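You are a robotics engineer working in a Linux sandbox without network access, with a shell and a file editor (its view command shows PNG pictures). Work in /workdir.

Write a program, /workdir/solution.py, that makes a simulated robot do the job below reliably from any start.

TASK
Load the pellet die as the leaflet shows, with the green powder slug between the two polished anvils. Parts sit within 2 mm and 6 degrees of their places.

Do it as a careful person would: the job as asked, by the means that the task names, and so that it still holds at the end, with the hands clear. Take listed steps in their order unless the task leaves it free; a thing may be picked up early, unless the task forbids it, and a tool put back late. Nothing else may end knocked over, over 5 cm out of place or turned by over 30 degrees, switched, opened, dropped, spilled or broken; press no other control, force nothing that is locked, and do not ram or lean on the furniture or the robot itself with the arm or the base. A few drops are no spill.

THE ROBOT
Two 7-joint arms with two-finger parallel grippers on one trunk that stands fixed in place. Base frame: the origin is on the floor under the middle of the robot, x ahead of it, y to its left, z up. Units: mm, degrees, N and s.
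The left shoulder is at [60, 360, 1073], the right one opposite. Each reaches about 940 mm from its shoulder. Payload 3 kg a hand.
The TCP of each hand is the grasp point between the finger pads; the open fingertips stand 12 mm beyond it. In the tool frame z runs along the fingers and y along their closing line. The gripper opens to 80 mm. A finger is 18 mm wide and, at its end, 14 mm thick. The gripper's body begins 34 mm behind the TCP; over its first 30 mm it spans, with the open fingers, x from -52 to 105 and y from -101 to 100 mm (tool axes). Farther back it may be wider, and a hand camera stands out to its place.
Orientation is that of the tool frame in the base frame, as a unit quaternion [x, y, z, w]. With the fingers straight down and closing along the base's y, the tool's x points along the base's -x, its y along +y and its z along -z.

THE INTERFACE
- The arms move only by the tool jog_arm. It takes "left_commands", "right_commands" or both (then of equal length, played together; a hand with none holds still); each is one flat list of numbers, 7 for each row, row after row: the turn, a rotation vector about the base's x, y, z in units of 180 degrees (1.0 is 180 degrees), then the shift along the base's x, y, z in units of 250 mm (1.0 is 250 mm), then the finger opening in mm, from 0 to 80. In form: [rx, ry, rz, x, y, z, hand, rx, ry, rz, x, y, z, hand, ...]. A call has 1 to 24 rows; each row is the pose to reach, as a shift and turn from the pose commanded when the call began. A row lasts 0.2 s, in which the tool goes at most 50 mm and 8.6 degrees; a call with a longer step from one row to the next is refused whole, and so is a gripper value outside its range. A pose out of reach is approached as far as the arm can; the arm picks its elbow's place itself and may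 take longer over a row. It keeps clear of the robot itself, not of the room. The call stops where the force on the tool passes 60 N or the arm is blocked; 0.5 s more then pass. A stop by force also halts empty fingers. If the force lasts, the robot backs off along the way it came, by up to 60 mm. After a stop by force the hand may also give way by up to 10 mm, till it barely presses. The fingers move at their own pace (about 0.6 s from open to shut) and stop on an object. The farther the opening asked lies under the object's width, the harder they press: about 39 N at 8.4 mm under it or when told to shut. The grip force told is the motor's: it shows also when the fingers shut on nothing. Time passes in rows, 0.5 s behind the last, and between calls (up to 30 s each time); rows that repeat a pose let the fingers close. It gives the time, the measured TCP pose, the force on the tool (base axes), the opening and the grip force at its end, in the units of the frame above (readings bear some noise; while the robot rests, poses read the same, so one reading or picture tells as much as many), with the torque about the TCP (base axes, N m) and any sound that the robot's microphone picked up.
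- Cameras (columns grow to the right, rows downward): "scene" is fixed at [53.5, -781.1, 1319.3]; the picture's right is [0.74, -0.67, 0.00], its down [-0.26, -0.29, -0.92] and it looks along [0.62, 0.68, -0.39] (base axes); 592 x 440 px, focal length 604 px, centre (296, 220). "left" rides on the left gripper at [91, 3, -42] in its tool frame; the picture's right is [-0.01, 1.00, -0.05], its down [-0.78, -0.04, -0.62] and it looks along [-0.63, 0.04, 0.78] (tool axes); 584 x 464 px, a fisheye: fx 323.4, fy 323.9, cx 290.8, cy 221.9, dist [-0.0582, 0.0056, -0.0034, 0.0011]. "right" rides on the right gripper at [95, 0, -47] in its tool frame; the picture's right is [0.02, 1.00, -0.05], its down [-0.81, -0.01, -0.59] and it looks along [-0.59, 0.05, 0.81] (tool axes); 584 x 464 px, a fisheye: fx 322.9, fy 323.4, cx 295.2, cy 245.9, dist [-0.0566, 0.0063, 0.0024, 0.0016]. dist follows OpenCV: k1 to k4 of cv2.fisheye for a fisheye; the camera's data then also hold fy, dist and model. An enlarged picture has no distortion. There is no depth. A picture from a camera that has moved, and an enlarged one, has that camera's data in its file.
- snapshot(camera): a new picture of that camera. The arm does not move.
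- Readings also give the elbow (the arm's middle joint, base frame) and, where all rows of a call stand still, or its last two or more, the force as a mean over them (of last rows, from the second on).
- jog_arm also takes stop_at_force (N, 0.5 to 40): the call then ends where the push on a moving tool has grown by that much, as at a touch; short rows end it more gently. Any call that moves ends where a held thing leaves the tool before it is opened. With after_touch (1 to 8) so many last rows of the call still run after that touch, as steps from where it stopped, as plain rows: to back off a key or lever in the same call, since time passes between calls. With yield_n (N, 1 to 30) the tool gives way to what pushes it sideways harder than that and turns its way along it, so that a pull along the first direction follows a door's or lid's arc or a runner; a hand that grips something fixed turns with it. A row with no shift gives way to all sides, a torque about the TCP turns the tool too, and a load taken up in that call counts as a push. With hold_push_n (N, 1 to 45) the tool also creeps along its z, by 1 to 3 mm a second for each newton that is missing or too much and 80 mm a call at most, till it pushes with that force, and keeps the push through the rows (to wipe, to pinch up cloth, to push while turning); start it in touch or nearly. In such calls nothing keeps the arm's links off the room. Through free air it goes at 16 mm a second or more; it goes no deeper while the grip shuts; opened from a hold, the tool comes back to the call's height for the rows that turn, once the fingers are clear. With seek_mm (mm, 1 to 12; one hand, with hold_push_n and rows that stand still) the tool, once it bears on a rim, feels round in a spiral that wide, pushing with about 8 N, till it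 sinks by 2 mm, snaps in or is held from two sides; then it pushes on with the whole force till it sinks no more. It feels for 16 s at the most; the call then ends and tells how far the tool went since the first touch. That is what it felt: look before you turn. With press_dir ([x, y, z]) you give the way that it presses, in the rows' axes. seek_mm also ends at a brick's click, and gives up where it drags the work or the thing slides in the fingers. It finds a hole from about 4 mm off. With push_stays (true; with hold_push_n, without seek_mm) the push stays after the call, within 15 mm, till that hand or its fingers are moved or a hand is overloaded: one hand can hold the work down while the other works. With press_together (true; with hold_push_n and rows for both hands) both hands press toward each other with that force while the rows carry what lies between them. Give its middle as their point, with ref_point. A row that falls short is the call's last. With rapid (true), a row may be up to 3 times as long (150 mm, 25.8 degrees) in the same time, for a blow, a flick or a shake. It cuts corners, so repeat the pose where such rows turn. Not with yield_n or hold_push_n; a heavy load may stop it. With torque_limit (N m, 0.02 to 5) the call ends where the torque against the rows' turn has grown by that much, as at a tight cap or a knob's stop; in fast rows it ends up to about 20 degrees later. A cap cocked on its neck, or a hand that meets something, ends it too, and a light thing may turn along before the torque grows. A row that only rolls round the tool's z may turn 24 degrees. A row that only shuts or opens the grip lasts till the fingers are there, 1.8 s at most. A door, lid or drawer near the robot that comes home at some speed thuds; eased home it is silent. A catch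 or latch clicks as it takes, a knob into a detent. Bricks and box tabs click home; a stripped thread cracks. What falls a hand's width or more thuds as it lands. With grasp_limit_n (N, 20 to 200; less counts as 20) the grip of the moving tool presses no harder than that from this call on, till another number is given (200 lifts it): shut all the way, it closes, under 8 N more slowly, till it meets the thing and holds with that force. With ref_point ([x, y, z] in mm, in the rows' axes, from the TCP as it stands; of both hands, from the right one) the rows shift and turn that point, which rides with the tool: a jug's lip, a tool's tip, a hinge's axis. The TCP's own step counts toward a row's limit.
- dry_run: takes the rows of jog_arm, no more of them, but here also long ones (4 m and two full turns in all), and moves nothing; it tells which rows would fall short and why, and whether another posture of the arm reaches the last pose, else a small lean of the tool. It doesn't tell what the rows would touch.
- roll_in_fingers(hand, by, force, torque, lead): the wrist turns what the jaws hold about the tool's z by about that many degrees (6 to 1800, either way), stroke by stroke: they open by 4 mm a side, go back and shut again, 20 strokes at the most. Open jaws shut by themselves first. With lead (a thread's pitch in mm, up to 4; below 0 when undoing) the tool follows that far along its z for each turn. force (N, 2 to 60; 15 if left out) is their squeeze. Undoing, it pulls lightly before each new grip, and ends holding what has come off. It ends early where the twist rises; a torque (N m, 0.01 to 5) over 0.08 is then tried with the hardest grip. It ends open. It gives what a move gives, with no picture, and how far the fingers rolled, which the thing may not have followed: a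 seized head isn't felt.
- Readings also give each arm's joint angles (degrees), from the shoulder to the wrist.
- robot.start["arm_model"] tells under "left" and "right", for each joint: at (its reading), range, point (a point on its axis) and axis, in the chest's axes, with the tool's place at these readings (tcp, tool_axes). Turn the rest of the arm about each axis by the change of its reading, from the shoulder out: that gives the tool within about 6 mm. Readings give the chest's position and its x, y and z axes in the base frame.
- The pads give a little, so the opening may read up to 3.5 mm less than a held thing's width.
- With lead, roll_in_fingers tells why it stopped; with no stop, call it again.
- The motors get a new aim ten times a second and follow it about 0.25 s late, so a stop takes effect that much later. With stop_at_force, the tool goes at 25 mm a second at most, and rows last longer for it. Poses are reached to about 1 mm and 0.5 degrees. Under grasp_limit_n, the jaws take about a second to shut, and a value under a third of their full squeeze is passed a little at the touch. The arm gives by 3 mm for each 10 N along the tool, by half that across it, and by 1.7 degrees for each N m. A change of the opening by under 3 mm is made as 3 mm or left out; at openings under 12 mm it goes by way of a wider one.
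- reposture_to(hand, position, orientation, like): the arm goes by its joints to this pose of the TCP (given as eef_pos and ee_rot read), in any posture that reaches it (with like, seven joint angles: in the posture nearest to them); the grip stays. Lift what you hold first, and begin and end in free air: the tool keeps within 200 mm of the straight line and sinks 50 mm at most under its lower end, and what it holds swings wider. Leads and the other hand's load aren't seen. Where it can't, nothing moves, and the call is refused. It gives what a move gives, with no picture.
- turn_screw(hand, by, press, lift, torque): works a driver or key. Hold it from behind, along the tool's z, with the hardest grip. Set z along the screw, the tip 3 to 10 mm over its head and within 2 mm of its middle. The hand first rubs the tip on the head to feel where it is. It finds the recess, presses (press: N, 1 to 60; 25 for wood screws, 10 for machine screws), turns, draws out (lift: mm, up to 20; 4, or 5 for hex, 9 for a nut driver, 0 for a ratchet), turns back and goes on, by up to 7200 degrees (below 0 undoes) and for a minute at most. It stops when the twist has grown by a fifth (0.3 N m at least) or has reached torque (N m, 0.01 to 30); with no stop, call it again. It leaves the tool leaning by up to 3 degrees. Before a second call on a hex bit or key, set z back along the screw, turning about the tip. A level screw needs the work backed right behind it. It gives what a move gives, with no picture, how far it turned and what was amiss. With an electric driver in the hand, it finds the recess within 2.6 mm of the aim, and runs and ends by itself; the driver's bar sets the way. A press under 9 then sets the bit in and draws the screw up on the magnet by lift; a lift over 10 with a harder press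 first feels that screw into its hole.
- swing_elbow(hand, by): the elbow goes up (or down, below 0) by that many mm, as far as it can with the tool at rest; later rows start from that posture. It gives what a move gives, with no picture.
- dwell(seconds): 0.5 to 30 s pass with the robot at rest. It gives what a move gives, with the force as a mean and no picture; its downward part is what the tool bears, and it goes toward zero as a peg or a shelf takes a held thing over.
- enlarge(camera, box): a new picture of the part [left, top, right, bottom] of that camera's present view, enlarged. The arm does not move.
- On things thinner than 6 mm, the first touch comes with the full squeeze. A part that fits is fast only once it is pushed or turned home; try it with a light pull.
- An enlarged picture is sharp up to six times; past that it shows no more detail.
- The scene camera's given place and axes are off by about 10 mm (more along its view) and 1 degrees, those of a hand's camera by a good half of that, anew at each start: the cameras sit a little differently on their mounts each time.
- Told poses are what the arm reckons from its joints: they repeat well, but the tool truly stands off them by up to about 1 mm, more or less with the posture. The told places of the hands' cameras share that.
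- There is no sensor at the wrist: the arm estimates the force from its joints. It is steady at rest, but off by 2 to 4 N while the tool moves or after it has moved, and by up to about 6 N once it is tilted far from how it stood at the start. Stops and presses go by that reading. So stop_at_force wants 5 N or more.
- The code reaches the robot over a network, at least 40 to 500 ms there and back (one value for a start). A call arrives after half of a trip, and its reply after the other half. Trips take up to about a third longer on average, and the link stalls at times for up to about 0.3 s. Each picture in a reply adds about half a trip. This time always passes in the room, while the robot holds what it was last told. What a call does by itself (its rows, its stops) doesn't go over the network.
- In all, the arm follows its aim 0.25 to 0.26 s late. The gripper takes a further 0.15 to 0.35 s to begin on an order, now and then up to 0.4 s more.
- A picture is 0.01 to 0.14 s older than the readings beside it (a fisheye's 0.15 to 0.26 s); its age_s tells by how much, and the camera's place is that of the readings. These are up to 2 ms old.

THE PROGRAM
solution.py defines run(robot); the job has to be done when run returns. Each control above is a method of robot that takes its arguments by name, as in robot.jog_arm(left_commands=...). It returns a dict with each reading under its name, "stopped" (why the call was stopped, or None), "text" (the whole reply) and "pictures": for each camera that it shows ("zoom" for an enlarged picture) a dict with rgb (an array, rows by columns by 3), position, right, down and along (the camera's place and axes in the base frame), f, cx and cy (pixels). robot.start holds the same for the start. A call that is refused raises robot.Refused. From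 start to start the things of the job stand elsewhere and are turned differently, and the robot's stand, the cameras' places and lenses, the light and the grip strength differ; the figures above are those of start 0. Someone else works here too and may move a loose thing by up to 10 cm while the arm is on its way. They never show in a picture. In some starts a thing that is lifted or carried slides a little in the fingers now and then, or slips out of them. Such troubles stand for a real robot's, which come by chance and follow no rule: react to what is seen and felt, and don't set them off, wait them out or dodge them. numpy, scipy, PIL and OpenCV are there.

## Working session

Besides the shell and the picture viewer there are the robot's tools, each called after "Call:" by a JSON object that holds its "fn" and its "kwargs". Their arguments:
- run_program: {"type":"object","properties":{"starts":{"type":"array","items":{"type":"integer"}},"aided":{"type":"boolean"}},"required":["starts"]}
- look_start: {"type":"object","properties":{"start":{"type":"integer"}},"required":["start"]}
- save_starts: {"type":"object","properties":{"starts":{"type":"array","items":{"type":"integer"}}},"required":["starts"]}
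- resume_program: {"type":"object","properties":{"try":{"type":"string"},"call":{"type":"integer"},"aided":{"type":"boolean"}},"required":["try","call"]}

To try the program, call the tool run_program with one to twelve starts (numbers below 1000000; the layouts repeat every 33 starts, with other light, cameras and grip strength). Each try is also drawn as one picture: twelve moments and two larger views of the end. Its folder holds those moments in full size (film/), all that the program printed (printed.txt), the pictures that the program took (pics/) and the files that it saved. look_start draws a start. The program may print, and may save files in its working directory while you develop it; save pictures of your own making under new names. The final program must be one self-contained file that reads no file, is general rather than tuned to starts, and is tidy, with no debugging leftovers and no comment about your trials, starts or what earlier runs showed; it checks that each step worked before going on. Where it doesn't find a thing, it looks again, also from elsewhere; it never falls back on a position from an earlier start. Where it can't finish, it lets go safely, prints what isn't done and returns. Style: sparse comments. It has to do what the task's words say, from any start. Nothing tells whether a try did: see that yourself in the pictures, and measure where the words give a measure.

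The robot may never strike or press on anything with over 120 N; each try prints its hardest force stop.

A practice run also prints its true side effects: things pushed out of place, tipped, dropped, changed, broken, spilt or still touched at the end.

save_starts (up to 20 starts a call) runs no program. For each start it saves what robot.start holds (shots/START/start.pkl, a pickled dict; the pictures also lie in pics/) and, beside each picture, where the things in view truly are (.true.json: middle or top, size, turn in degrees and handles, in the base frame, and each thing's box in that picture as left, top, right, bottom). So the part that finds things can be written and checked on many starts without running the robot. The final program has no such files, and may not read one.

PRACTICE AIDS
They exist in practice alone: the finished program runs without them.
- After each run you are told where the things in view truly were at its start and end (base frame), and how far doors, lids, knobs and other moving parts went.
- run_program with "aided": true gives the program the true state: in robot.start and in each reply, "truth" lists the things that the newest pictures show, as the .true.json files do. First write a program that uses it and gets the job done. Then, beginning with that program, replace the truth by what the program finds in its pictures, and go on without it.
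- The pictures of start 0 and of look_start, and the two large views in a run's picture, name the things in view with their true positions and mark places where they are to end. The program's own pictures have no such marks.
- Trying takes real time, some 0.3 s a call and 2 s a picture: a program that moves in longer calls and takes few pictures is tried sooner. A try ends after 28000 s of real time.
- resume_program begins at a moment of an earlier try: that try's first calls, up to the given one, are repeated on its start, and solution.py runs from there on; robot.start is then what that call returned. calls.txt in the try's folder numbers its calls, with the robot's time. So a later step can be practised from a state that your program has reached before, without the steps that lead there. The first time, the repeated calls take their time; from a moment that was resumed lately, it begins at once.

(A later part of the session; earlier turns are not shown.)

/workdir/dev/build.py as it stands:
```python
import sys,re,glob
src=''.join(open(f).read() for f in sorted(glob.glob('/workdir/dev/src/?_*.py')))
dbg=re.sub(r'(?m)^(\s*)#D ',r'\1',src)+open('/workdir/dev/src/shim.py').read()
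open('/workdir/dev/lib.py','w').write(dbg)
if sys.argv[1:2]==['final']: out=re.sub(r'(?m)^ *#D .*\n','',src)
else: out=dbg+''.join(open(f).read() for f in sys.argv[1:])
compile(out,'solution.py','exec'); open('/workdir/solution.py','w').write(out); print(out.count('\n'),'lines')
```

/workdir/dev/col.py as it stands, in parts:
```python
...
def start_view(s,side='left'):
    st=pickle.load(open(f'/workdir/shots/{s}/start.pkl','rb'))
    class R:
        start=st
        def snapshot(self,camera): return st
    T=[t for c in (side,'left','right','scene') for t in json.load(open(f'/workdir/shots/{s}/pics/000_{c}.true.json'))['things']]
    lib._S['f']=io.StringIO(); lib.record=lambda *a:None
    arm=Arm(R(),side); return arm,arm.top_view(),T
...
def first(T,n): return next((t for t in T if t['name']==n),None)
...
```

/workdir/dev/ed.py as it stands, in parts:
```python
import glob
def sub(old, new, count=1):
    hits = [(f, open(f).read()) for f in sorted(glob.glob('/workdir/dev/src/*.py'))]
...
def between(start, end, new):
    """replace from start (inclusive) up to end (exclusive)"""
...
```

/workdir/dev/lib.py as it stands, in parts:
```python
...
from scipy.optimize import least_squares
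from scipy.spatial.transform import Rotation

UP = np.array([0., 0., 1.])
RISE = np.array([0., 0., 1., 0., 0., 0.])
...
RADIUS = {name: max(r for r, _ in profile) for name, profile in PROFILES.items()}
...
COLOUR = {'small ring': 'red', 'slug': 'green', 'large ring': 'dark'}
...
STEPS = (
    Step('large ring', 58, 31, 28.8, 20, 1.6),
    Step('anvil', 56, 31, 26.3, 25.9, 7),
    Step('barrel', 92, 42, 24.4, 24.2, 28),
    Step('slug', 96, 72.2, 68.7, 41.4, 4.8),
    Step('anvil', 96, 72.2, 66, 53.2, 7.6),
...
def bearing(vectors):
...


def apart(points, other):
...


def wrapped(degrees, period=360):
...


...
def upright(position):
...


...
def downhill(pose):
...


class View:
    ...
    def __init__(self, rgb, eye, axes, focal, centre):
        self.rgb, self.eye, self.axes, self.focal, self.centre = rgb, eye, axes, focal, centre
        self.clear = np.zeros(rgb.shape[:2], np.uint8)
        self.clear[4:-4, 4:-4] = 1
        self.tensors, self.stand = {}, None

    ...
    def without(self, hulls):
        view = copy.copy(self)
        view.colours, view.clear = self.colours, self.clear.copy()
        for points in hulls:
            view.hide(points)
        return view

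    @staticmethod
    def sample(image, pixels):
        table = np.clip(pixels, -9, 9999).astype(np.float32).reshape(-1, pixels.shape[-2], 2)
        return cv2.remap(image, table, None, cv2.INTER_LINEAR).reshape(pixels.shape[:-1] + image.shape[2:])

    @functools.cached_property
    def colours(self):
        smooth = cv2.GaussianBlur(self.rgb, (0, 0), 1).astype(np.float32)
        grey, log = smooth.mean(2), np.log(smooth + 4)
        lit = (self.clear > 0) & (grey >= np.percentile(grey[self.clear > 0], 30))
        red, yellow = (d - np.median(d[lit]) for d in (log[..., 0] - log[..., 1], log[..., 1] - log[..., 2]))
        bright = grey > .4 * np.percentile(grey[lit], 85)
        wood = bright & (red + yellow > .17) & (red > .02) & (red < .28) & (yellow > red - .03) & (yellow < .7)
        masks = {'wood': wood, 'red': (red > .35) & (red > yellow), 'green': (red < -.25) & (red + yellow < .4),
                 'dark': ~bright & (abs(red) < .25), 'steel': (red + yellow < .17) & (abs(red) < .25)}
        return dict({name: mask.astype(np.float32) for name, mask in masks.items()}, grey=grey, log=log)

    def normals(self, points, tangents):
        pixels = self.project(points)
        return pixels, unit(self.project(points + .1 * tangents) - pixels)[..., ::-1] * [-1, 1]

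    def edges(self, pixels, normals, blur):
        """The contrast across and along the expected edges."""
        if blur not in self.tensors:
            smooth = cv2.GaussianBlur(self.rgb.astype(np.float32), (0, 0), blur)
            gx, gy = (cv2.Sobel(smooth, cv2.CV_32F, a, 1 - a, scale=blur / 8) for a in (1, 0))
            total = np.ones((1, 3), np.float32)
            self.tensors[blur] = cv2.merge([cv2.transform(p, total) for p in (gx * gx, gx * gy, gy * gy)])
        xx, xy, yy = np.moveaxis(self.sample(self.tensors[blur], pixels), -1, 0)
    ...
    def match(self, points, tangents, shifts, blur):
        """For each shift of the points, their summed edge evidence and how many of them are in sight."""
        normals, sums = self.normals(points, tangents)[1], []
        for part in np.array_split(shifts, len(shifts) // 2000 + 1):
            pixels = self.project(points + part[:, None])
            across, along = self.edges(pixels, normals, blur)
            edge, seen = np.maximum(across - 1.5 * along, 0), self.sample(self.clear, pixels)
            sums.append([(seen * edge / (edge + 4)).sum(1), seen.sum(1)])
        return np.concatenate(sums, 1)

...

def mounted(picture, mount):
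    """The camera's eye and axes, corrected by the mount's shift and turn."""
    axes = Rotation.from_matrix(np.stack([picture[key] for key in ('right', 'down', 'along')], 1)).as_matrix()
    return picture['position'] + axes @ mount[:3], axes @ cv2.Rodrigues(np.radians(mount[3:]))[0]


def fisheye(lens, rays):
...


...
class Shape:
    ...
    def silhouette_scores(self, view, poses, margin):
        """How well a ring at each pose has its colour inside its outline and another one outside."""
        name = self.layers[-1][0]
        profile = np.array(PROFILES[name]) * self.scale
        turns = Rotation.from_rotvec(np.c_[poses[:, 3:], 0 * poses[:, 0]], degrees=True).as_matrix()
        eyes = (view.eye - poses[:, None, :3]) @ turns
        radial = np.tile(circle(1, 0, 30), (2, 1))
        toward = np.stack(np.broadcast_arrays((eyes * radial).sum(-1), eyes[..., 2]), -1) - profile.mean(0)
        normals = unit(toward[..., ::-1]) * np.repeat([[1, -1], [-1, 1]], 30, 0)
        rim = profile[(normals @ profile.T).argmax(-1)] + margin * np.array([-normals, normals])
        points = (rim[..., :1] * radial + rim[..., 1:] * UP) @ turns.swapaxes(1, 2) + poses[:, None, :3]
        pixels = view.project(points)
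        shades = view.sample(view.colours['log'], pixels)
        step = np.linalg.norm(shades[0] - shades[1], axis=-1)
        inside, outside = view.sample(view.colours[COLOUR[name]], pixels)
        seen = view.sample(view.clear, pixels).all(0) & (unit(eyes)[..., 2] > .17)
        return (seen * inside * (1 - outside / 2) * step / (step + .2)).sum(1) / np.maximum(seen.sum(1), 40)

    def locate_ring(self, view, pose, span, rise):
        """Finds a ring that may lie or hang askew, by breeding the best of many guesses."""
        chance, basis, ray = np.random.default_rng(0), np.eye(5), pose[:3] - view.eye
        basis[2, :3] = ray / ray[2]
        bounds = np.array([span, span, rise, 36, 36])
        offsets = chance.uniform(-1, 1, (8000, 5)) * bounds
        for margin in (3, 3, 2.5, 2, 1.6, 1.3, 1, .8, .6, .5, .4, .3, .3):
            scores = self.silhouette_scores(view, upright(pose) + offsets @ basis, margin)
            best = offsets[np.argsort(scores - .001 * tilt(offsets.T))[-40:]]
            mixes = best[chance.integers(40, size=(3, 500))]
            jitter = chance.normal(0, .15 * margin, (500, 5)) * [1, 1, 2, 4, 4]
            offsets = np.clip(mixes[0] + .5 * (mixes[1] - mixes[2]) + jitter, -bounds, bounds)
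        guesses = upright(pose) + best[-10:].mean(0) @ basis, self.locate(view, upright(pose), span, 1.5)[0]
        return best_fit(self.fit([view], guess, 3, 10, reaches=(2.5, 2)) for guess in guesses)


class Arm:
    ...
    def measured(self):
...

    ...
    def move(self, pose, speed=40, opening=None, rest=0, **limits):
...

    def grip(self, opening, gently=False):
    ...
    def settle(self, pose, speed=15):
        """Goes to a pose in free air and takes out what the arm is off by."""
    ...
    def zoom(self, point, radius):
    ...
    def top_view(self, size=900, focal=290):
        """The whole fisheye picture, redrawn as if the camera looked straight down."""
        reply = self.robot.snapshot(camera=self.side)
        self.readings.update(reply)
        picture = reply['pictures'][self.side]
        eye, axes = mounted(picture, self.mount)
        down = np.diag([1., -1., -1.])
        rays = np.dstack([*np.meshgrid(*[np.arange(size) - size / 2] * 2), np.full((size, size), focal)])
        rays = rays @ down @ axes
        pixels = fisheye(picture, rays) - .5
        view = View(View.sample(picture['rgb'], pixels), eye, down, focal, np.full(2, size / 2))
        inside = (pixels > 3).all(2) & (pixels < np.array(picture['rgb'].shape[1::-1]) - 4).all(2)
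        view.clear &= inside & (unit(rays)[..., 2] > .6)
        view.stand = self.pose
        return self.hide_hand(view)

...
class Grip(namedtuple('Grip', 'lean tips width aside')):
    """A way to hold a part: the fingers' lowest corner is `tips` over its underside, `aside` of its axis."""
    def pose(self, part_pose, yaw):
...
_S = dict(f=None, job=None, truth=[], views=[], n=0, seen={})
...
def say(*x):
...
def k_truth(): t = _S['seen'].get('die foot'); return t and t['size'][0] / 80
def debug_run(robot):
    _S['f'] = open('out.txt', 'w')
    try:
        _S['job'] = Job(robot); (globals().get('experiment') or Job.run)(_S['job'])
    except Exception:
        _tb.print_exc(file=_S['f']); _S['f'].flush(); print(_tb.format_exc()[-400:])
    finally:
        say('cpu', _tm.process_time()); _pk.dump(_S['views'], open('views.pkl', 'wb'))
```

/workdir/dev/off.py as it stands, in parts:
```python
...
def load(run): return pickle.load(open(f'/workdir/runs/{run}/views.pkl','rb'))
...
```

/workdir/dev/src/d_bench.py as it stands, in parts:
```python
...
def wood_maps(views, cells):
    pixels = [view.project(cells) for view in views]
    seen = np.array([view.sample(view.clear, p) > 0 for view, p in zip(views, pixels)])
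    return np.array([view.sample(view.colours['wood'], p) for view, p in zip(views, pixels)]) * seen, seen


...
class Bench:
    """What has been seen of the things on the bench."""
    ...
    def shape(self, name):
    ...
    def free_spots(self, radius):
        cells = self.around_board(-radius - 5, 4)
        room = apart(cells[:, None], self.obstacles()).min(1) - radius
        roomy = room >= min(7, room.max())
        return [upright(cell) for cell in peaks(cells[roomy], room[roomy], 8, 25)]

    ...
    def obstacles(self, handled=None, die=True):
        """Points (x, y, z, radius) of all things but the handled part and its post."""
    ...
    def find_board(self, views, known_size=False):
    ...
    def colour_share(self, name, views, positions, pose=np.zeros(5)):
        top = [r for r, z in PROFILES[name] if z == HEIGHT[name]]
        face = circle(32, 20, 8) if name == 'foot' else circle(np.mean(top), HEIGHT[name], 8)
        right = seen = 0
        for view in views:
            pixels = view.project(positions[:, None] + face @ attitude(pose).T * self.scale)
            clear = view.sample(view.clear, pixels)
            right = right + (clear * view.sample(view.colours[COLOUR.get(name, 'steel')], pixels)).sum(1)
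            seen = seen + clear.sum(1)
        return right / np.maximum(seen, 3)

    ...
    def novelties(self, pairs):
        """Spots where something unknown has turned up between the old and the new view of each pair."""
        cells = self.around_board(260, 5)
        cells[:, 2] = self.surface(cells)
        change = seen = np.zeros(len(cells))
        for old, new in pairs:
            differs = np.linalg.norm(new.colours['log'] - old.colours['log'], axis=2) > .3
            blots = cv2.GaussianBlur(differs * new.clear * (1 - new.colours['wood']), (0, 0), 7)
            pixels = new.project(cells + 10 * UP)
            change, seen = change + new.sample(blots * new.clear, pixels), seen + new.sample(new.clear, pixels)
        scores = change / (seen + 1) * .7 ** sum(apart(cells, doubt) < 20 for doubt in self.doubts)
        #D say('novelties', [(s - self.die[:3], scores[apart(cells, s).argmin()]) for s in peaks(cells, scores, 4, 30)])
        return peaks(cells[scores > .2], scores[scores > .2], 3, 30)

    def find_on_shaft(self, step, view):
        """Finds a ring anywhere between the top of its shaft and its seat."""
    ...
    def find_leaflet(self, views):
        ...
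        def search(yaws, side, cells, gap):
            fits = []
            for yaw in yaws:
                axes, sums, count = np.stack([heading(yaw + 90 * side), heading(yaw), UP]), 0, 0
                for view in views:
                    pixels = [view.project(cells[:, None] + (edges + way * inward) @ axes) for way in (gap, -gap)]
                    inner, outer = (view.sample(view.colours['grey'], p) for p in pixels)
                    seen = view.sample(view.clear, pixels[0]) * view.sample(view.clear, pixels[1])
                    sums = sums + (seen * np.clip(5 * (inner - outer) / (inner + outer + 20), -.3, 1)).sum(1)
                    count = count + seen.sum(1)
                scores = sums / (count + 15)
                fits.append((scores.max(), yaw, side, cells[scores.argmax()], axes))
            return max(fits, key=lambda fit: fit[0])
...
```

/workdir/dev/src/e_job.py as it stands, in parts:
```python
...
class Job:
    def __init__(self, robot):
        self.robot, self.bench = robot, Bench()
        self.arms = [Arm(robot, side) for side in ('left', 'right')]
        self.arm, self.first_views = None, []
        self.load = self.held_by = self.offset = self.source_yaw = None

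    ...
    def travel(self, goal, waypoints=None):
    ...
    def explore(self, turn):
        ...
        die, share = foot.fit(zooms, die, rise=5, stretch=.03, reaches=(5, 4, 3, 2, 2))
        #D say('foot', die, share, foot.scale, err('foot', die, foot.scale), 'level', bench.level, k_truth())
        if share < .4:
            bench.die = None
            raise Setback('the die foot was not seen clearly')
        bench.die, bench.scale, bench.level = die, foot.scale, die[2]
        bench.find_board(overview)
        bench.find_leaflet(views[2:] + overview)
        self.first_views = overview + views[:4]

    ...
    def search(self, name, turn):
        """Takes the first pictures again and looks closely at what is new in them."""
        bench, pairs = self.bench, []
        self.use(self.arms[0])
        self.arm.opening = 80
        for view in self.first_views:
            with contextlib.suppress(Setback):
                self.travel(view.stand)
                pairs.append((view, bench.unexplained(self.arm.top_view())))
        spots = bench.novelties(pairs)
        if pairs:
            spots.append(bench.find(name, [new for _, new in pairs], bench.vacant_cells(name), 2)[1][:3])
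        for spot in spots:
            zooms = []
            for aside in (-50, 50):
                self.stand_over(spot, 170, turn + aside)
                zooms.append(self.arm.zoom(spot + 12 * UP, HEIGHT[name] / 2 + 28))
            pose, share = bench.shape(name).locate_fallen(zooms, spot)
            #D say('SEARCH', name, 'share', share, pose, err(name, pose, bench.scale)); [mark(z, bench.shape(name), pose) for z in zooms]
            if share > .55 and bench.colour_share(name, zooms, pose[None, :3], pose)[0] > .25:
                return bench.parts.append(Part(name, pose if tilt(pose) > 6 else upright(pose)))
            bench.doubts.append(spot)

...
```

```bash
cd /workdir/dev && cat > col3.py <<'E'
from col import *
R=np.load('col.npy'); w=R[:,4:6]-R[:,2:4]
for n,x in (('y-r',w[:,1]-w[:,0]),('y-r/3',w[:,1]-w[:,0]/3),('y+r',w.sum(1))): print(n,np.sort(x)[:5].round(3).tolist(),R[np.argsort(x)[:5],0], x.mean().round(3), x.std().round(3))
V={'old':lambda r,y:(r+y>.17)&(r>.02)&(r<.28)&(y>r-.03)&(y<.7),
   'a':lambda r,y:(r+y>.17)&(r>.02)&(r<.33)&(y>r/3)&(y<.7),
   'b':lambda r,y:(r+y>.14)&(r>.01)&(r<.33)&(y>r/3)&(y<.7),
   'c':lambda r,y:(r+y>.12)&(r>.0)&(r<.35)&(y>r/4)&(y<.7)}
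res={k:[] for k in V}
for s,side in R[:,:2].astype(int):
    arm,v,T=start_view(s,('left','right')[side]); t=first(T,'die parts board')
    log=v.colours['log']; grey=v.colours['grey']; ch=np.dstack([log[...,0]-log[...,1],log[...,1]-log[...,2]])
    lit=(v.clear>0)&(grey>=np.percentile(grey[v.clear>0],30)); ch=ch-np.median(ch[lit],0); br=grey>.4*np.percentile(grey[lit],85)
    for k,f in V.items():
        v.colours['wood']=(br&f(ch[...,0],ch[...,1])).astype(np.float32); b=Bench(); b.level=t['centre'][2]-5
        res[k].append([s+side/10,apart(b.board,np.array(t['centre'])),*(b.board_size-t['size'][:2])] if b.find_board([v]) else [s+side/10,99,99,99])
for k,r in res.items():
    r=np.array(r); bad=(r[:,1]>30)|(abs(r[:,2:]).max(1)>22); print(k,np.median(r[:,1:],0),r[~bad,2:].std(0),r[bad].round(1).tolist())
E
python3 col3.py
```

```text
y-r [-0.07900000363588333, -0.010999999940395355, -0.008999999612569809, -0.0020000000949949026, 0.00800000037997961] [113.  12.  33. 288.   0.] 0.12 0.062
y-r/3 [0.05299999937415123, 0.07900000363588333, 0.07900000363588333, 0.08799999952316284, 0.0989999994635582] [113.  33. 288.  12.   0.] 0.206 0.055
y+r [0.23999999463558197, 0.2549999952316284, 0.2770000100135803, 0.2770000100135803, 0.27900001406669617] [288.  33. 238.  10.   0.] 0.377 0.056
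old [10.8 -6.3  2.7] [7.4 5. ] [[1.1, 30.2, -34.4, -2.8], [9.1, 23.9, -37.3, 1.5], [11.1, 24.3, -35.4, 0.3], [18.1, 14.7, -25.5, 2.4], [19.1, 14.2, -26.8, 3.4], [26.1, 25.2, -28.8, 12.0], [30.1, 30.7, -51.6, 5.9], [34.1, 17.6, -33.6, 8.7], [113.0, 99.0, 99.0, 99.0], [225.1, 34.6, -27.9, 3.9], [227.1, 12.2, -41.1, 5.3], [230.1, 26.9, -27.8, -3.6], [239.1, 30.7, -49.5, -0.3], [245.1, 36.6, -57.8, -1.1], [256.1, 20.7, -30.8, 11.7], [262.1, 30.0, -56.0, -1.2], [271.1, 44.9, -45.7, -5.1], [276.1, 33.3, -52.9, 3.8], [281.1, 21.2, -35.5, 2.1], [283.1, 24.6, -42.3, -0.9], [298.1, 28.6, -36.4, 3.4]]
a [10.7 -6.1  2.7] [7.3 5. ] [[1.1, 30.2, -34.4, -2.8], [9.1, 23.9, -37.3, 1.5], [11.1, 24.3, -35.4, 0.3], [18.1, 14.7, -25.5, 2.4], [19.1, 14.2, -26.8, 3.4], [26.1, 25.2, -28.8, 12.0], [30.1, 30.7, -51.6, 5.9], [34.1, 17.6, -33.6, 8.7], [225.1, 34.6, -27.9, 3.9], [227.1, 12.4, -42.0, 5.0], [230.1, 26.9, -27.8, -3.6], [239.1, 30.8, -49.8, -0.3], [245.1, 36.6, -57.8, -1.1], [256.1, 20.7, -30.8, 11.7], [262.1, 30.0, -56.0, -1.2], [271.1, 44.9, -45.7, -5.1], [276.1, 33.3, -52.9, 3.8], [281.1, 21.2, -35.5, 2.1], [283.1, 24.6, -42.3, -0.9], [298.1, 28.6, -36.4, 3.4]]
b [10.6 -5.9  2.9] [7.4 5.1] [[1.1, 30.2, -34.4, -2.8], [9.1, 23.9, -37.3, 1.5], [11.1, 24.3, -35.5, 0.2], [18.1, 14.7, -25.5, 2.4], [19.1, 14.2, -26.8, 3.4], [26.1, 25.1, -28.8, 12.5], [30.1, 30.4, -51.4, 6.8], [34.1, 17.6, -33.6, 8.7], [225.1, 34.6, -27.9, 3.8], [227.1, 12.4, -42.0, 5.0], [230.1, 26.1, -26.2, -3.6], [239.1, 30.8, -49.8, -0.3], [245.1, 36.6, -57.9, -1.1], [256.1, 20.8, -30.8, 11.8], [262.1, 30.0, -56.1, -1.2], [271.1, 44.9, -45.7, -5.0], [276.1, 33.3, -52.9, 3.8], [281.1, 21.2, -35.5, 2.1], [283.1, 24.6, -42.3, -0.9], [298.1, 28.6, -36.4, 3.4]]
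c [10.5 -5.6  2.9] [7.4 5.2] [[1.1, 30.2, -34.4, -2.8], [9.1, 23.9, -37.3, 1.4], [11.1, 24.3, -35.5, 0.2], [18.1, 14.7, -25.5, 2.4], [19.1, 14.2, -26.8, 3.4], [26.1, 25.0, -28.6, 13.0], [30.1, 30.4, -51.4, 6.8], [34.1, 17.6, -33.6, 8.7], [225.1, 34.6, -27.9, 3.8], [227.1, 12.4, -42.0, 5.0], [230.1, 25.9, -25.8, -3.4], [239.1, 30.8, -49.8, -0.3], [245.1, 36.6, -57.9, -1.1], [256.1, 20.8, -30.8, 11.8], [262.1, 30.0, -56.1, -1.2], [271.1, 44.9, -45.7, -5.0], [276.1, 33.3, -52.9, 3.8], [281.1, 21.2, -35.5, 2.1], [283.1, 24.6, -42.3, -0.9], [298.1, 28.6, -36.4, 3.4]]
```

```bash
cd /workdir/dev && python3 - <<'E'
from ed import *
between('''    @functools.cached_property
    def colours(self):''','''    def normals(self, points, tangents):''','''    @functools.cached_property
    def tones(self):
        """Brightness and colour masks, with the picture's own cast taken out."""
        grey, log = self.smooth.mean(2, dtype=np.float32), shades(self.smooth)
        lit = (self.clear > 0) & (grey >= np.percentile(grey[self.clear > 0], 30))
        red, yellow = (d - np.median(d[lit]) for d in (log[..., 0] - log[..., 1], log[..., 1] - log[..., 2]))
        bright = grey > .4 * np.percentile(grey[lit], 85)
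        wood = bright & (red + yellow > .14) & (red > 0) & (red < .33) & (yellow > red / 5) & (yellow < .7)
        masks = {'wood': wood, 'red': (red > .35) & (red > yellow), 'green': (red < -.25) & (red + yellow < .4),
                 'dark': ~bright & (abs(red) < .25), 'steel': (red + yellow < .17) & (abs(red) < .25)}
        return dict({name: mask * np.uint8(255) for name, mask in masks.items()}, grey=grey.astype(np.uint8))

    def tone(self, name, pixels):
        return self.sample(self.tones[name], pixels) / np.float32(255)

''')
sub('''        self.clear = np.zeros(rgb.shape[:2], np.uint8)
''','''        self.smooth = cv2.GaussianBlur(rgb, (0, 0), 1)
        self.clear = np.zeros(rgb.shape[:2], np.uint8)
''')
sub("view.colours, view.clear = self.colours, self.clear.copy()","view.tones, view.clear = self.tones, self.clear.copy()")
sub('''def mounted(picture, mount):''','''def shades(rgb):
    return np.log(rgb.astype(np.float32) + 4)


def mounted(picture, mount):''')
sub('''        shades = view.sample(view.colours['log'], pixels)
        step = np.linalg.norm(shades[0] - shades[1], axis=-1)
        inside, outside = view.sample(view.colours[COLOUR[name]], pixels)
''','''        step = np.linalg.norm(np.subtract(*shades(view.sample(view.smooth, pixels))), axis=-1)
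        inside, outside = view.tone(COLOUR[name], pixels)
''')
sub("view.sample(view.colours['wood'], p) for","view.tone('wood', p) for")
sub("view.sample(view.colours[COLOUR.get(name, 'steel')], pixels)","view.tone(COLOUR.get(name, 'steel'), pixels)")
sub('''            differs = np.linalg.norm(new.colours['log'] - old.colours['log'], axis=2) > .3
            blots = cv2.GaussianBlur(differs * new.clear * (1 - new.colours['wood']), (0, 0), 7)
''','''            differs = (np.linalg.norm(shades(new.smooth) - shades(old), axis=2) > .3) & (new.tones['wood'] == 0)
            blots = cv2.GaussianBlur(np.float32(differs * new.clear), (0, 0), 7)
''')
sub('''between the old and the new view of each pair."""''','''between the old picture and the new view of a pair."""''')
sub("(view.sample(view.colours['grey'], p) for p in pixels)","(view.tone('grey', p) for p in pixels)")
sub("(inner + outer + 20)","(inner + outer + .08)")
sub("self.first_views = overview + views[:4]","self.first_pictures = [(view.stand, view.smooth) for view in overview + views[:4]]")
sub("self.arm, self.first_views = None, []","self.arm, self.first_pictures = None, []")
sub('''        for view in self.first_views:
            with contextlib.suppress(Setback):
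                self.travel(view.stand)
                pairs.append((view, bench''','''        for stand, picture in self.first_pictures:
            with contextlib.suppress(Setback):
                self.travel(stand)
                pairs.append((picture, bench''')
sub("np.array_split(shifts, len(shifts) // 2000 + 1)","np.array_split(shifts, len(shifts) * len(points) // 40000 + 1)")
sub('''            scores = self.silhouette_scores(view, upright(pose) + offsets @ basis, margin)
''','''            batches = (upright(pose) + offsets @ basis).reshape(-1, 500, 5)
            scores = np.concatenate([self.silhouette_scores(view, poses, margin) for poses in batches])
''')
sub("room = apart(cells[:, None], self.obstacles()).min(1) - radius","room = KDTree(self.obstacles()[:, :2]).query(cells[:, :2])[0] - radius")
sub("from scipy.spatial.transform import Rotation","from scipy.spatial import KDTree\nfrom scipy.spatial.transform import Rotation")
sub('''        rays = rays @ down @ axes
        pixels = fisheye(picture, rays) - .5
''','''        rays = np.float32(rays) @ np.float32(down @ axes)
        pixels = np.float32(fisheye(picture, rays)) - .5
''')
sub('''def debug_run(robot):
    _S['f'] = open('out.txt', 'w')
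''','''class _Tape:
    def __init__(self, robot):
        self._r, self._f, self.start, self.Refused = robot, open('tape.pkl', 'wb'), robot.start, robot.Refused; _pk.dump(dict(robot.start), self._f)
    def __getattr__(self, name):
        def call(**kw):
            try: reply = getattr(self._r, name)(**kw)
            except self.Refused as e: _pk.dump((name, kw, str(e)), self._f); raise
            _pk.dump((name, kw, dict(reply)), self._f); self._f.flush(); return reply
        return call
def _rss(): import resource; return resource.getrusage(resource.RUSAGE_SELF).ru_maxrss // 1024
def debug_run(robot):
    _S['f'] = open('out.txt', 'w'); robot = _Tape(robot)
''')
sub("say('cpu', _tm.process_time())","say('cpu', _tm.process_time(), 'MB', _rss())")
E
cd .. && python3 dev/build.py && sed -n '/#67 /,/#97 /p' runs/060_start122/out.txt | grep -v -E "route|settle|weigh|board|unw" | cut -c1-170 | head -70
```

```text
1705 lines
494 #67 load small ring share 0.918 True moved [0.6 -0.4 -0.2 -0.3 -0.2] 34.00 0.100 ERR[0.1 -0.9 -0.3] yaw 176
501 #68 load small ring share 0.858 True moved [-0.3 0.2 0.2 -0.1 -0.3] 34.00 0.100 ERR[-0.4 -0.6 -0.3] yaw 174
501 #68 die [774.4 -122.6 842.6] share 0.930 moved [-0.1 -2.8 0.0] ERR[-0.3 -0.8 0.3]
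508 #68 lowered None [-0.0 0.2 0.1 0.0 0.3 0.1] [-0.300 -1.900 1.100] 34.00 0.100
512 #69 die [774.9 -122.4 842.5] share 0.798 moved [0.5 0.2 -0.1] ERR[0.2 -0.6 0.3]
512 #69 seated small ring share 0.235 colour 0.006 [2.4 0.8 0.1 0.0 -0.0] ERR[3.2 -3.5 -42.4] tilt 42 yaw 178
512 #69 ASKEW [-1.4 1.9 115.7 -41.3 -9.3] 0.610 ERR[-0.9 -0.8 -0.9] tilt 42 yaw 178
512 #69 TIP small ring 0.320 right 179.3 [0 5.08 23.73 0]
529 #69 STROKE None [-0.6 2.0 2.9 -0.0 0.0 -0.3]
534 #70 die [774.9 -122.4 842.6] share 0.837 moved [0.1 -0.1 0.1] ERR[0.3 -0.7 0.4]
534 #70 seated small ring share 0.298 colour 0.125 [-3.6 0.1 -0.0 0.0 0.0] ERR[7.3 -13.3 -15.4] tilt 90 yaw 180
534 #70 ASKEW [4.1 6.7 82.5 -38.5 -8.5] 0.270 ERR[14.7 -5.1 -6.9] tilt 90 yaw 180
543 #71 die [774.3 -122.6 842.7] share 0.886 moved [-0.6 -0.2 0.0] ERR[-0.3 -0.9 0.4]
543 #71 seated small ring share 0.250 colour 0.125 [-1.5 -3.2 0.0 -0.0 -0.0] ERR[8.8 -16.9 -15.3] tilt 90 yaw 180
543 #71 ASKEW [-12.3 6.9 97.2 -21.5 -17.2] 0.398 ERR[-2.7 -5.8 8.1] tilt 90 yaw 180
551 #72 die [775.2 -123.0 842.9] share 0.843 moved [0.8 -0.4 0.3] ERR[0.5 -1.2 0.7]
551 #72 seated small ring share 0.184 colour 0.500 [3.0 -1.3 -0.1 -0.0 0.0] ERR[14.2 -15.3 -15.1] tilt 90 yaw 180
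551 #72 ASKEW [-10.3 12.8 90.8 37.4 -27.4] 0.340 ERR[-0.2 -2.6 1.5] tilt 90 yaw 180
566 #74 find small ring [8.9 8.6 8.6 8.5] ERR[-30.0 344.3 -71.5] tilt 90 yaw 180
566 #74 find small ring [9.7 9.6 9.6 9.5] ERR[-31.6 340.6 -72.7] tilt 90 yaw 180
566 #74 find small ring [11.0 10.9 10.0 9.0] ERR[228.9 -84.7 -83.5] tilt 90 yaw 180
566 #74 find small ring [14.3 13.9 13.7 13.7] ERR[223.4 -84.5 -81.7] tilt 90 yaw 180
576 #75 find small ring [8.7 8.6 8.4 8.3] ERR[-30.0 343.3 -68.5] tilt 90 yaw 180
576 #75 find small ring [9.5 9.5 9.4 9.4] ERR[-31.6 340.9 -72.7] tilt 90 yaw 180
576 #75 find small ring [9.5 9.4 9.2 9.0] ERR[-17.0 -5.4 -66.2] tilt 90 yaw 180
576 #75 find small ring [11.8 11.8 11.6 11.4] ERR[186.7 136.1 -87.7] tilt 90 yaw 180
589 #76 find small ring [9.1 8.5 8.4 8.3] ERR[-30.0 344.3 -70.5] tilt 90 yaw 180
589 #76 find small ring [9.8 9.7 9.7 9.5] ERR[-36.6 335.7 -64.7] tilt 90 yaw 180
589 #76 find small ring [9.4 9.3 9.3 9.3] ERR[-16.0 -5.7 -69.2] tilt 90 yaw 180
589 #76 find small ring [11.8 11.5 11.1 10.8] ERR[28.5 5.1 -70.4] tilt 90 yaw 180
606 #77 find small ring [9.0 8.6 8.3 8.3] ERR[-30.0 344.3 -70.5] tilt 90 yaw 180
606 #77 find small ring [9.8 9.8 9.6 9.5] ERR[-32.6 338.7 -70.7] tilt 90 yaw 180
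606 #77 find small ring [9.7 9.5 9.4 9.3] ERR[-5.7 6.7 -71.2] tilt 90 yaw 180
606 #77 find small ring [11.4 10.9 10.9 10.6] ERR[26.9 5.8 -67.4] tilt 90 yaw 180
626 #78 die [774.9 -122.4 842.9] share 0.823 moved [1.7 -0.5 -0.0] ERR[0.2 -0.7 0.7]
626 #78 seated small ring share 0.290 colour 0.125 [-3.3 -0.9 0.1 -0.0 0.0] ERR[7.6 -14.3 -15.0] tilt 90 yaw 180
626 #78 ASKEW [11.0 8.1 73.7 -36.1 -3.4] 0.283 ERR[21.7 -3.8 -15.4] tilt 90 yaw 180
633 #79 die [774.2 -122.5 843.0] share 0.881 moved [-0.7 -0.1 0.0] ERR[-0.4 -0.7 0.7]
633 #79 seated small ring share 0.212 colour 0.125 [-2.3 -1.7 0.0 -0.0 -0.0] ERR[7.9 -15.2 -15.0] tilt 90 yaw 180
633 #79 ASKEW [-11.5 9.0 94.5 -20.0 -17.8] 0.395 ERR[-2.1 -3.7 5.7] tilt 90 yaw 180
633 #79 SETBACK the small ring was not found
645 #81 find small ring [8.8 8.5 8.2 8.1] ERR[-18.9 257.3 -73.5] tilt 90 yaw 180
645 #81 find small ring [9.7 9.6 9.5 9.4] ERR[-31.7 338.6 -71.7] tilt 90 yaw 180
645 #81 find small ring [9.8 9.5 9.0 8.3] ERR[21.8 7.4 -63.2] tilt 90 yaw 180
645 #81 find small ring [13.5 12.7 11.6 11.3] ERR[-96.8 91.2 -91.7] tilt 90 yaw 180
655 #82 find small ring [8.4 8.1 8.1 7.8] ERR[-19.2 251.4 -70.5] tilt 90 yaw 180
655 #82 find small ring [9.4 9.2 9.1 9.1] ERR[-31.7 338.6 -71.7] tilt 90 yaw 180
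655 #82 find small ring [10.0 9.5 8.7 8.0] ERR[-12.2 -129.5 -81.5] tilt 90 yaw 180
655 #82 find small ring [11.4 11.2 10.9 10.2] ERR[187.3 136.6 -89.7] tilt 90 yaw 180
667 #83 find small ring [8.4 8.0 8.0 7.4] ERR[-31.4 341.9 -67.5] tilt 90 yaw 180
667 #83 find small ring [9.6 9.3 9.3 9.3] ERR[-31.7 339.6 -72.7] tilt 90 yaw 180
667 #83 find small ring [9.6 9.0 8.5 8.4] ERR[-17.1 -9.2 -67.2] tilt 90 yaw 180
667 #83 find small ring [11.5 10.8 9.8 9.7] ERR[187.3 136.6 -89.7] tilt 90 yaw 180
683 #84 find small ring [8.6 8.3 8.3 8.1] ERR[-30.4 344.9 -71.5] tilt 90 yaw 180
683 #84 find small ring [10.0 9.7 9.7 9.7] ERR[-31.7 338.6 -71.7] tilt 90 yaw 180
683 #84 find small ring [9.6 8.9 8.8 8.7] ERR[-17.1 -9.2 -67.2] tilt 90 yaw 180
683 #84 find small ring [11.5 10.9 10.5 10.2] ERR[187.3 136.6 -89.7] tilt 90 yaw 180
702 #85 die [775.0 -122.1 842.1] share 0.850 moved [1.8 0.4 -0.9] ERR[0.3 -0.4 -0.2]
702 #85 seated small ring share 0.258 colour 0.242 [-2.4 -1.8 -0.1 0.0 0.0] ERR[8.5 -15.0 -16.0] tilt 90 yaw 180
702 #85 ASKEW [-10.6 11.4 90.5 -35.3 -22.1] 0.535 ERR[-0.5 -0.3 0.4] tilt 90 yaw 180
702 #85 TIP small ring 1.448 right 187.3 [0 5.08 23.73 0]
713 #85 STOP stopped in row 21 (right hand): the force on the tool changed by as mu [774.8 -122.1 954.6 187.3 -0.0 -0.3] aim [775.0 -122.1 939.1 187.3 0.0 0.0] [-0.100 -2
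713 #85 STROKE stopped in row 21 (right hand): the force on the tool changed by as mu [-0.2 0.0 17.9 0.0 -0.0 -0.3]
718 #86 die [774.5 -122.4 842.4] share 0.934 moved [-0.5 -0.2 0.3] ERR[-0.2 -0.6 0.1]
718 #86 seated small ring share 0.229 colour 0.000 [-0.6 -3.6 0.0 -0.0 -0.0] ERR[41.8 -123.0 66.4] tilt 151 yaw 46
718 #86 ASKEW [2.3 5.6 112.5 0.5 1.5] 0.247 ERR[44.9 -113.7 105.4] tilt 151 yaw 46
718 #86 SETBACK the small ring was not found
729 #88 find small ring [65.2 65.1 61.7 53.5] ERR[0.3 -1.6 0.5] tilt 151 yaw 46
729 #88 PLAN small ring 19.20 right [732.3 -4.6 841.9 0.0 0.0] lean 25 yaws 364.8 363.4 0 None
740 #89 inspect small ring [733.7 -4.3 849.8 4.2 -28.3] share 0.872 moved [1.4 0.3 7.9] ERR[0.5 -1.5 0.1] tilt 151 yaw 46
```

```bash
cd /workdir && python3 dev/see.py 4 .6 060_start122:67-72,78,79
```

```text
8
```

View /workdir/dev/m1.png

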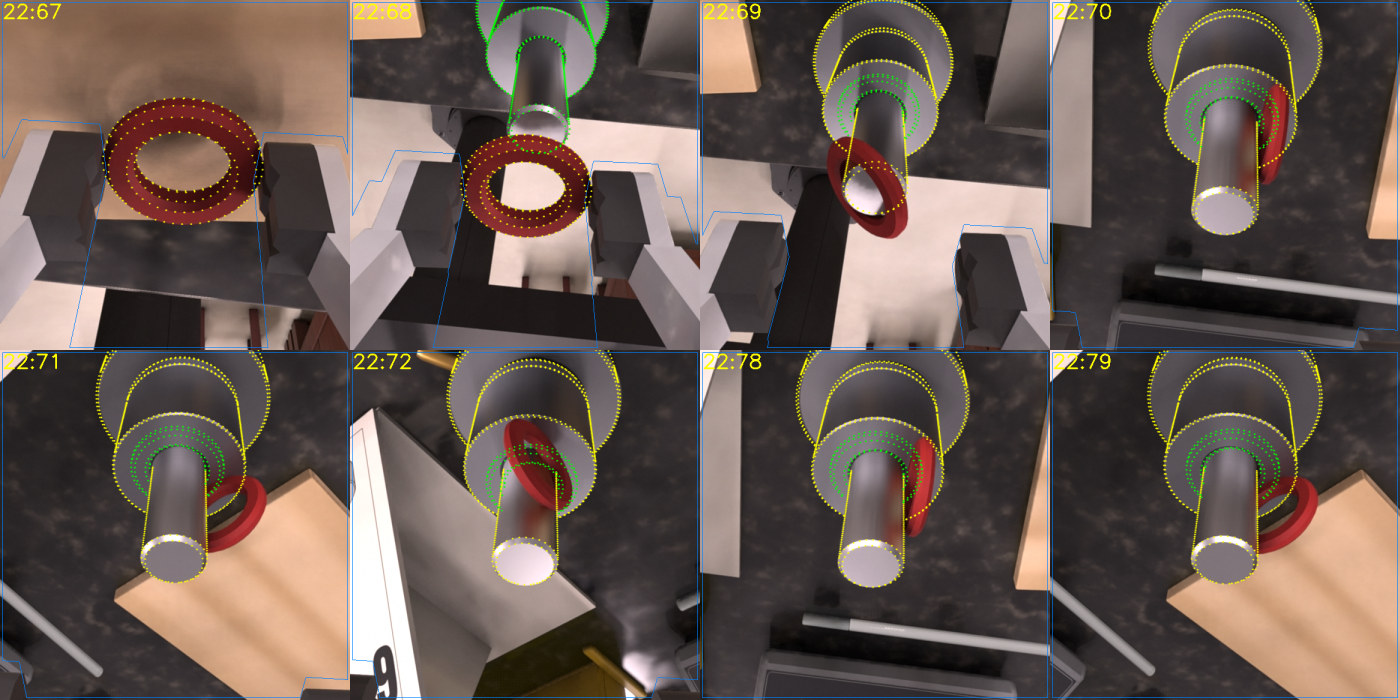

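```bash
cd /workdir && python3 - <<'E'
import glob,re
n=0
for f in sorted(glob.glob('runs/0[2-6]*/out.txt')):
    L=open(f).read().splitlines(); last=''
    for i,l in enumerate(L):
        if ' load ' in l: last=l
        if ' lowered ' in l and 'small ring' in last:
            n+=1; nxt=L[i+1:i+6]; s=[x for x in nxt if 'seated' in x or 'ASKEW' in x]
            if any('ASKEW' in x for x in s[:2]):
                die=[x for x in L[i-6:i] if ' die ' in x][-1:]
                print(f[5:-8], last.split('moved')[1][-62:], '|', die and die[0].split('ERR')[1], '|', l.split('lowered')[1][:30],'|', s[1].split('ASKEW')[1][:80])
print(n)
E
```

```text
034_start13 0.4 0.1 -0.0 0.2 -0.2] 33.30 0.900 ERR[-0.1 -0.6 -0.6] yaw -18 | [0.7 0.4 0.9] |  None [-0.1 0.0 -0.5 0.2 0.0 0 |  [0.4 -0.6 110.7 -19.7 -8.0] 0.884 ERR[0.1 -0.8 0.5] tilt 21 yaw -20
048_start73 .6 0.1 -0.4 -0.3 -0.5] 31.20 1.000 ERR[2.6 -1.8 -1.6] yaw -172 | [1.3 -0.2 0.1] |  None [0.2 0.1 0.0 -0.2 0.4 0. |  [0.1 0.1 107.5 -25.7 -21.0] 0.928 ERR[0.5 -0.1 -0.0] tilt 33 yaw -169
049_start30 0.0 0.2 -0.0 0.3 -0.2] 36.20 1.200 ERR[0.3 -0.2 -0.4] yaw -167 | [0.8 -0.5 1.4] |  None [-0.2 0.4 -0.1 -0.2 -0.2 |  [2.3 -0.5 121.1 -0.5 -1.1] 0.524 ERR[2.0 -0.3 -0.4] tilt 12 yaw -167
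060_start122 0.3 0.2 0.2 -0.1 -0.3] 34.00 0.100 ERR[-0.4 -0.6 -0.3] yaw 174 | [-0.3 -0.8 0.3] |  None [-0.0 0.2 0.1 0.0 0.3 0. |  [-1.4 1.9 115.7 -41.3 -9.3] 0.610 ERR[-0.9 -0.8 -0.9] tilt 42 yaw 178
46
```

```bash
cd /workdir && awk '$2>505 && $2<520' runs/060_start122/calls.txt; grep -m1 ASKEW runs/048_start73/out.txt | cut -c1-40;  grep -B3 -A12 "ASKEW \[0.1 0.1 107" runs/048_start73/out.txt | grep -v -E "route|settle" | cut -c1-150; grep " foot " runs/048_start73/out.txt | tail -1; cat > dev/x_cradle.py <<'E'
def experiment(job):
    arm = job.arm = min(job.arms, key=lambda a: a.pose[2]); b = job.bench
    v = arm.top_view(); T = {t['name']: t for t in v.rec['truth']}; k = b.scale = T['die foot']['size'][0] / 80
    b.die = upright(np.array(T['long plunger']['centre']) - 93.7 * k * UP); b.level = b.die[2]
    b.layers += [(s.name, s.seat) for s in STEPS[:-1]]
    def rep(tag):
        v = arm.zoom(b.die[:3] + 105 * k * UP, 45); say('X', tag, arm.measured()[:3] - b.die[:3], arm.width, arm.readings[arm.side + '_ft_force'], [(np.array(t['centre']) - b.die[:3], t['tilt']) for t in v.rec['truth'] if t['name'] in ('small seal ring', 'long plunger')]); return v
    ring, share = b.find_on_shaft(STEPS[-1], rep('start')); say('X ring', ring - b.die, share)
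    yaw = arm.pose[3] + wrapped(bearing(downhill(ring)) + 90 - arm.pose[3], 180)
    at = lambda h: Grip(0, h * k, 0, 0).pose(b.die, yaw)
    arm.grip(50); arm.settle(at(140)); arm.settle(at(76), 8); rep('down')
    arm.grip(2 * RADIUS['plunger'] * k + 2.5); rep('closed')
    arm.move(at(118.7) - 24 * RISE, 2, rest=1); rep('half')
    arm.move(at(118.7) - 19 * RISE, 1, rest=1); rep('level')
    arm.move(at(118.7) - 26 * RISE, 1, rest=1); rep('sink')
    arm.move(at(76), 2, rest=1); rep('sunk')
    arm.grip(50); arm.move(at(140), 8); rep('end')
E
python3 dev/build.py dev/x_cradle.py
```

```text
304 507.6 s jog_arm
305 509.4 s jog_arm
306 511.8 s jog_arm
307 512.0 s enlarge
308 519.9 s jog_arm
597 #98 ASKEW [0.1 0.1 107.5 -25.7 -21.0
594 #97 lowered None [0.2 0.1 0.0 -0.2 0.4 0.2] [1.100 0.000 -1.400] 31.00 0.100
597 #98 die [750.2 -5.2 859.5] share 0.842 moved [0.0 -0.0 0.1] ERR[1.3 -0.3 0.2]
597 #98 seated small ring share 0.233 colour 0.125 [-1.8 2.7 -0.0 0.0 -0.0] ERR[-0.6 1.5 -38.7] tilt 33 yaw -169
597 #98 ASKEW [0.1 0.1 107.5 -25.7 -21.0] 0.928 ERR[0.5 -0.1 -0.0] tilt 33 yaw -169
597 #98 TIP small ring 2.90 left 251.1 [0 4.74 22.36 0]
608 #98 STOP stopped in row 12 (left hand): the force on the tool changed by as muc [750.7 -5.5 987.3 251.0 0.1 0.3] aim [750.2 -5.2 948.5 251.1 0.0 0
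608 #98 STROKE stopped in row 12 (left hand): the force on the tool changed by as muc [0.5 -0.3 38.8 -0.1 0.1 0.3]
616 #99 die [749.9 -4.9 859.2] share 0.848 moved [-0.4 0.4 -0.3] ERR[1.0 0.1 -0.1]
616 #99 seated small ring share 0.239 colour 0.250 [-2.8 1.3 0.1 0.0 0.0] ERR[-1.0 -0.6 -39.8] tilt 31 yaw -171
616 #99 ASKEW [6.1 0.1 99.7 -9.7 -32.0] 0.618 ERR[6.7 -1.3 -9.1] tilt 31 yaw -171
616 #99 TIP small ring 1.004 left 83.13 [-8 4.74 22.36 0]
37 #9 foot [748.1 -7.3 858.7 -0.0 -0.0] 0.852 0.948 ERR[0.1 -0.8 -0.6] level 870 0.950
1722 lines
```

Call:
{"fn": "resume_program", "kwargs": {"try": "060_start122", "call": 307, "aided": true}}

```text
start 122: the program ran to its end; ended at 524 s after 11 calls; force stops 0; side effects: die collar is still touched; die leaflet is still touched; picture: runs/066_start122/film.png
truly, at the start (base frame, mm): die foot middle [767.0, -126.0, 858.0], turned 119.0 degrees; large seal ring middle [734.0, 231.0, 863.0], turned -8.0 degrees; polished anvil middle [813.0, 91.0, 860.0], turned 119.0 degrees; die barrel middle [796.0, 225.0, 877.0], turned 26.0 degrees; green powder slug middle [743.0, 55.0, 858.0], turned 148.0 degrees; polished anvil middle [779.0, 17.0, 860.0], turned -59.0 degrees; long plunger middle [844.0, 33.0, 878.0], turned -164.0 degrees; small seal ring middle [748.0, 147.0, 863.0], turned 173.0 degrees; die parts board middle [793.0, 122.0, 853.0], turned -81.0 degrees; die leaflet middle [833.0, -402.0, 975.0], turned -89.0 degrees; balance power switch middle [1014.0, 249.0, 891.0], turned to -7.0 degrees (shut -7.0, open 7.0); balance tare button middle [1018.0, 113.0, 892.0], slid to -0.0 (shut 0.0, open 3.0)
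truly, at the end (base frame, mm): die foot middle [767.0, -126.0, 858.0], turned 119.0 degrees; large seal ring middle [775.0, -121.0, 865.0], turned -146.0 degrees; polished anvil middle [775.0, -121.0, 905.0], turned 120.0 degrees; die barrel middle [775.0, -121.0, 892.0], turned 26.0 degrees; long plunger middle [775.0, -121.0, 939.0], turned -167.0 degrees; small seal ring middle [774.0, -118.0, 961.0], turned 178.0 degrees; glass rod middle [954.0, -51.0, 846.0], turned -89.0 degrees; hot plate stirrer speed dial middle [1005.0, -132.0, 899.0], turned to 38.7 degrees (shut 0.0, open 240.0); hot plate stirrer heat dial middle [1003.0, -29.0, 899.0], turned to 128.4 degrees (shut 0.0, open 240.0); chalk suspension tube middle [992.0, -241.0, 892.0], turned -89.0 degrees; die parts board middle [793.0, 127.0, 853.0], turned -81.0 degrees; die leaflet middle [834.0, -402.0, 975.0], turned -89.0 degrees; yellow tube rack middle [993.0, -330.0, 865.0], turned -89.0 degrees; main bench first top drawer middle [887.0, 33.0, 670.0], slid to 0.0 (shut 0.0, open 370.0); balance tare button middle [1018.0, 113.0, 892.0], slid to -0.0 (shut 0.0, open 3.0); hot plate stirrer middle [1114.0, -78.0, 1021.0], turned -89.0 degrees
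truly, parts that move: balance power switch turns from -7 (shut) to 7 (open) degrees: -7 at the start, -7 to -7 on the way, -7 at the end; balance tare button slides from 0 (shut) to 3 (open) mm: -0 at the start, -0 to -0 on the way, -0 at the end; hot plate stirrer heat dial turns from 0 (shut) to 240 (open) degrees: 128.4 at the start, 128.4 to 128.4 on the way, 128.4 at the end; hot plate stirrer power switch turns from -7 (shut) to 7 (open) degrees: -7 at the start, -7 to -7 on the way, -7 at the end; balance pan slides from -1 (shut) to 6 (open) mm: 0 at the start, 0 to 0 on the way, 0 at the end; hot plate stirrer speed dial turns from 0 (shut) to 240 (open) degrees: 38.7 at the start, 38.7 to 38.7 on the way, 38.7 at the end; main bench first top drawer slides from 0 (shut) to 370 (open) mm: 0 at the start, 0 to 0 on the way, 0 at the end
               ~~~~~~~~~~~~~~~~~~~~~~~~~~~~~~~~~~~~~~~~^^^^^^^^^^^
  File "solution.py", line 1716, in experiment
    arm.grip(50); arm.settle(at(140)); arm.settle(at(76), 8); rep('down')
                                       ~~~~~~~~~~^^^^^^^^^^^
  File "solution.py", line 496, in settle
    raise Setback('the hand did not get to its place')
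<run_path>.Setback: the hand did not get to its place
```

```bash
cd /workdir && cut -c1-220 runs/061_start122/out.txt; grep -A14 "616 #99 TIP" runs/048_start73/out.txt | grep -E "seated|STROKE" | cut -c1-170;  awk '$2>593 && $2<599' runs/048_start73/calls.txt; python3 dev/see.py 4 .55 061_start122:1-8
```

```text
628 #99 STROKE None [-0.6 0.0 -0.3 -0.2 -0.0 -0.4]
637 #100 seated small ring share 0.927 colour 0.750 [0.5 0.2 -0.1 0.0 0.0] ERR[0.6 -0.4 -0.9] yaw 155
429 593.7 s jog_arm
430 595.2 s jog_arm
431 597.4 s jog_arm
432 597.5 s enlargecut: runs/061_start122/out.txt: No such file or directory
Traceback (most recent call last):
  File "/workdir/dev/see.py", line 6, in <module>
    r,sel=a.split(':'); L=pickle.load(open(f'/workdir/runs/{r}/views.pkl','rb'))
                                      ~~~~^^^^^^^^^^^^^^^^^^^^^^^^^^^^^^^^^^^^^
FileNotFoundError: [Errno 2] No such file or directory: '/workdir/runs/061_start122/views.pkl'
```

View /workdir/dev/m1.png

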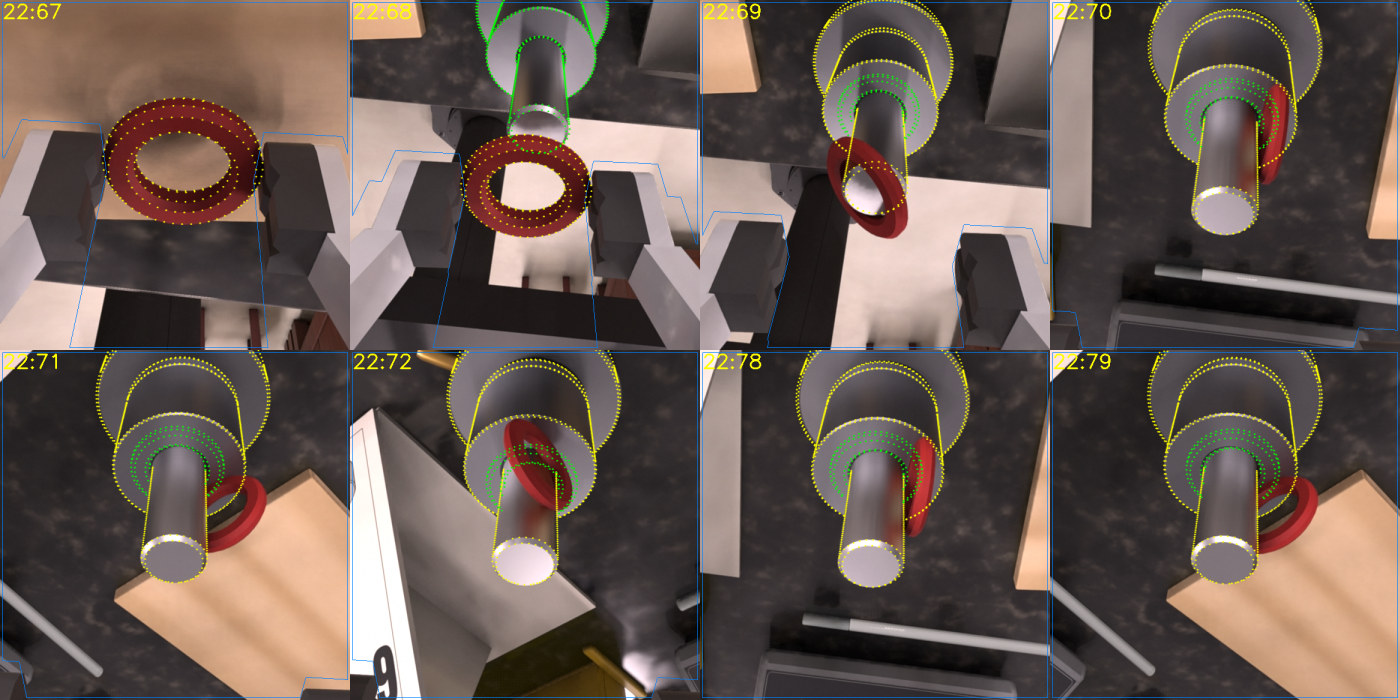

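```bash
cd /workdir && head -9 runs/066_start122/out.txt | cut -c1-260
```

```text
512 #1 X start [-0.5 -1.1 151.1] 44.00 [-1.400 -2.90 -1.300] [[[0.0 0.0 94.9] 0] [[-1.0 3.0 116.9] 42]]
512 #1 X ring [-2.1 -4.4 118.7 -41.4 -9.5] 0.529
517 #1 settle miss [0.3 -0.8 -1.1 -0.0 -0.2 0.0]
518 #1 settle miss [0.1 1.2 0.7 -0.0 -0.1 0.0]
522 #1 settle miss [1.1 -0.1 8.1 -0.9 1.1 -1.8]
523 #1 settle miss [-0.1 0.5 6.9 -1.1 0.9 -1.5]
524 #1 settle miss [0.1 0.5 6.6 -0.6 1.3 -1.4]
Traceback (most recent call last):
  File "solution.py", line 1701, in debug_run
```

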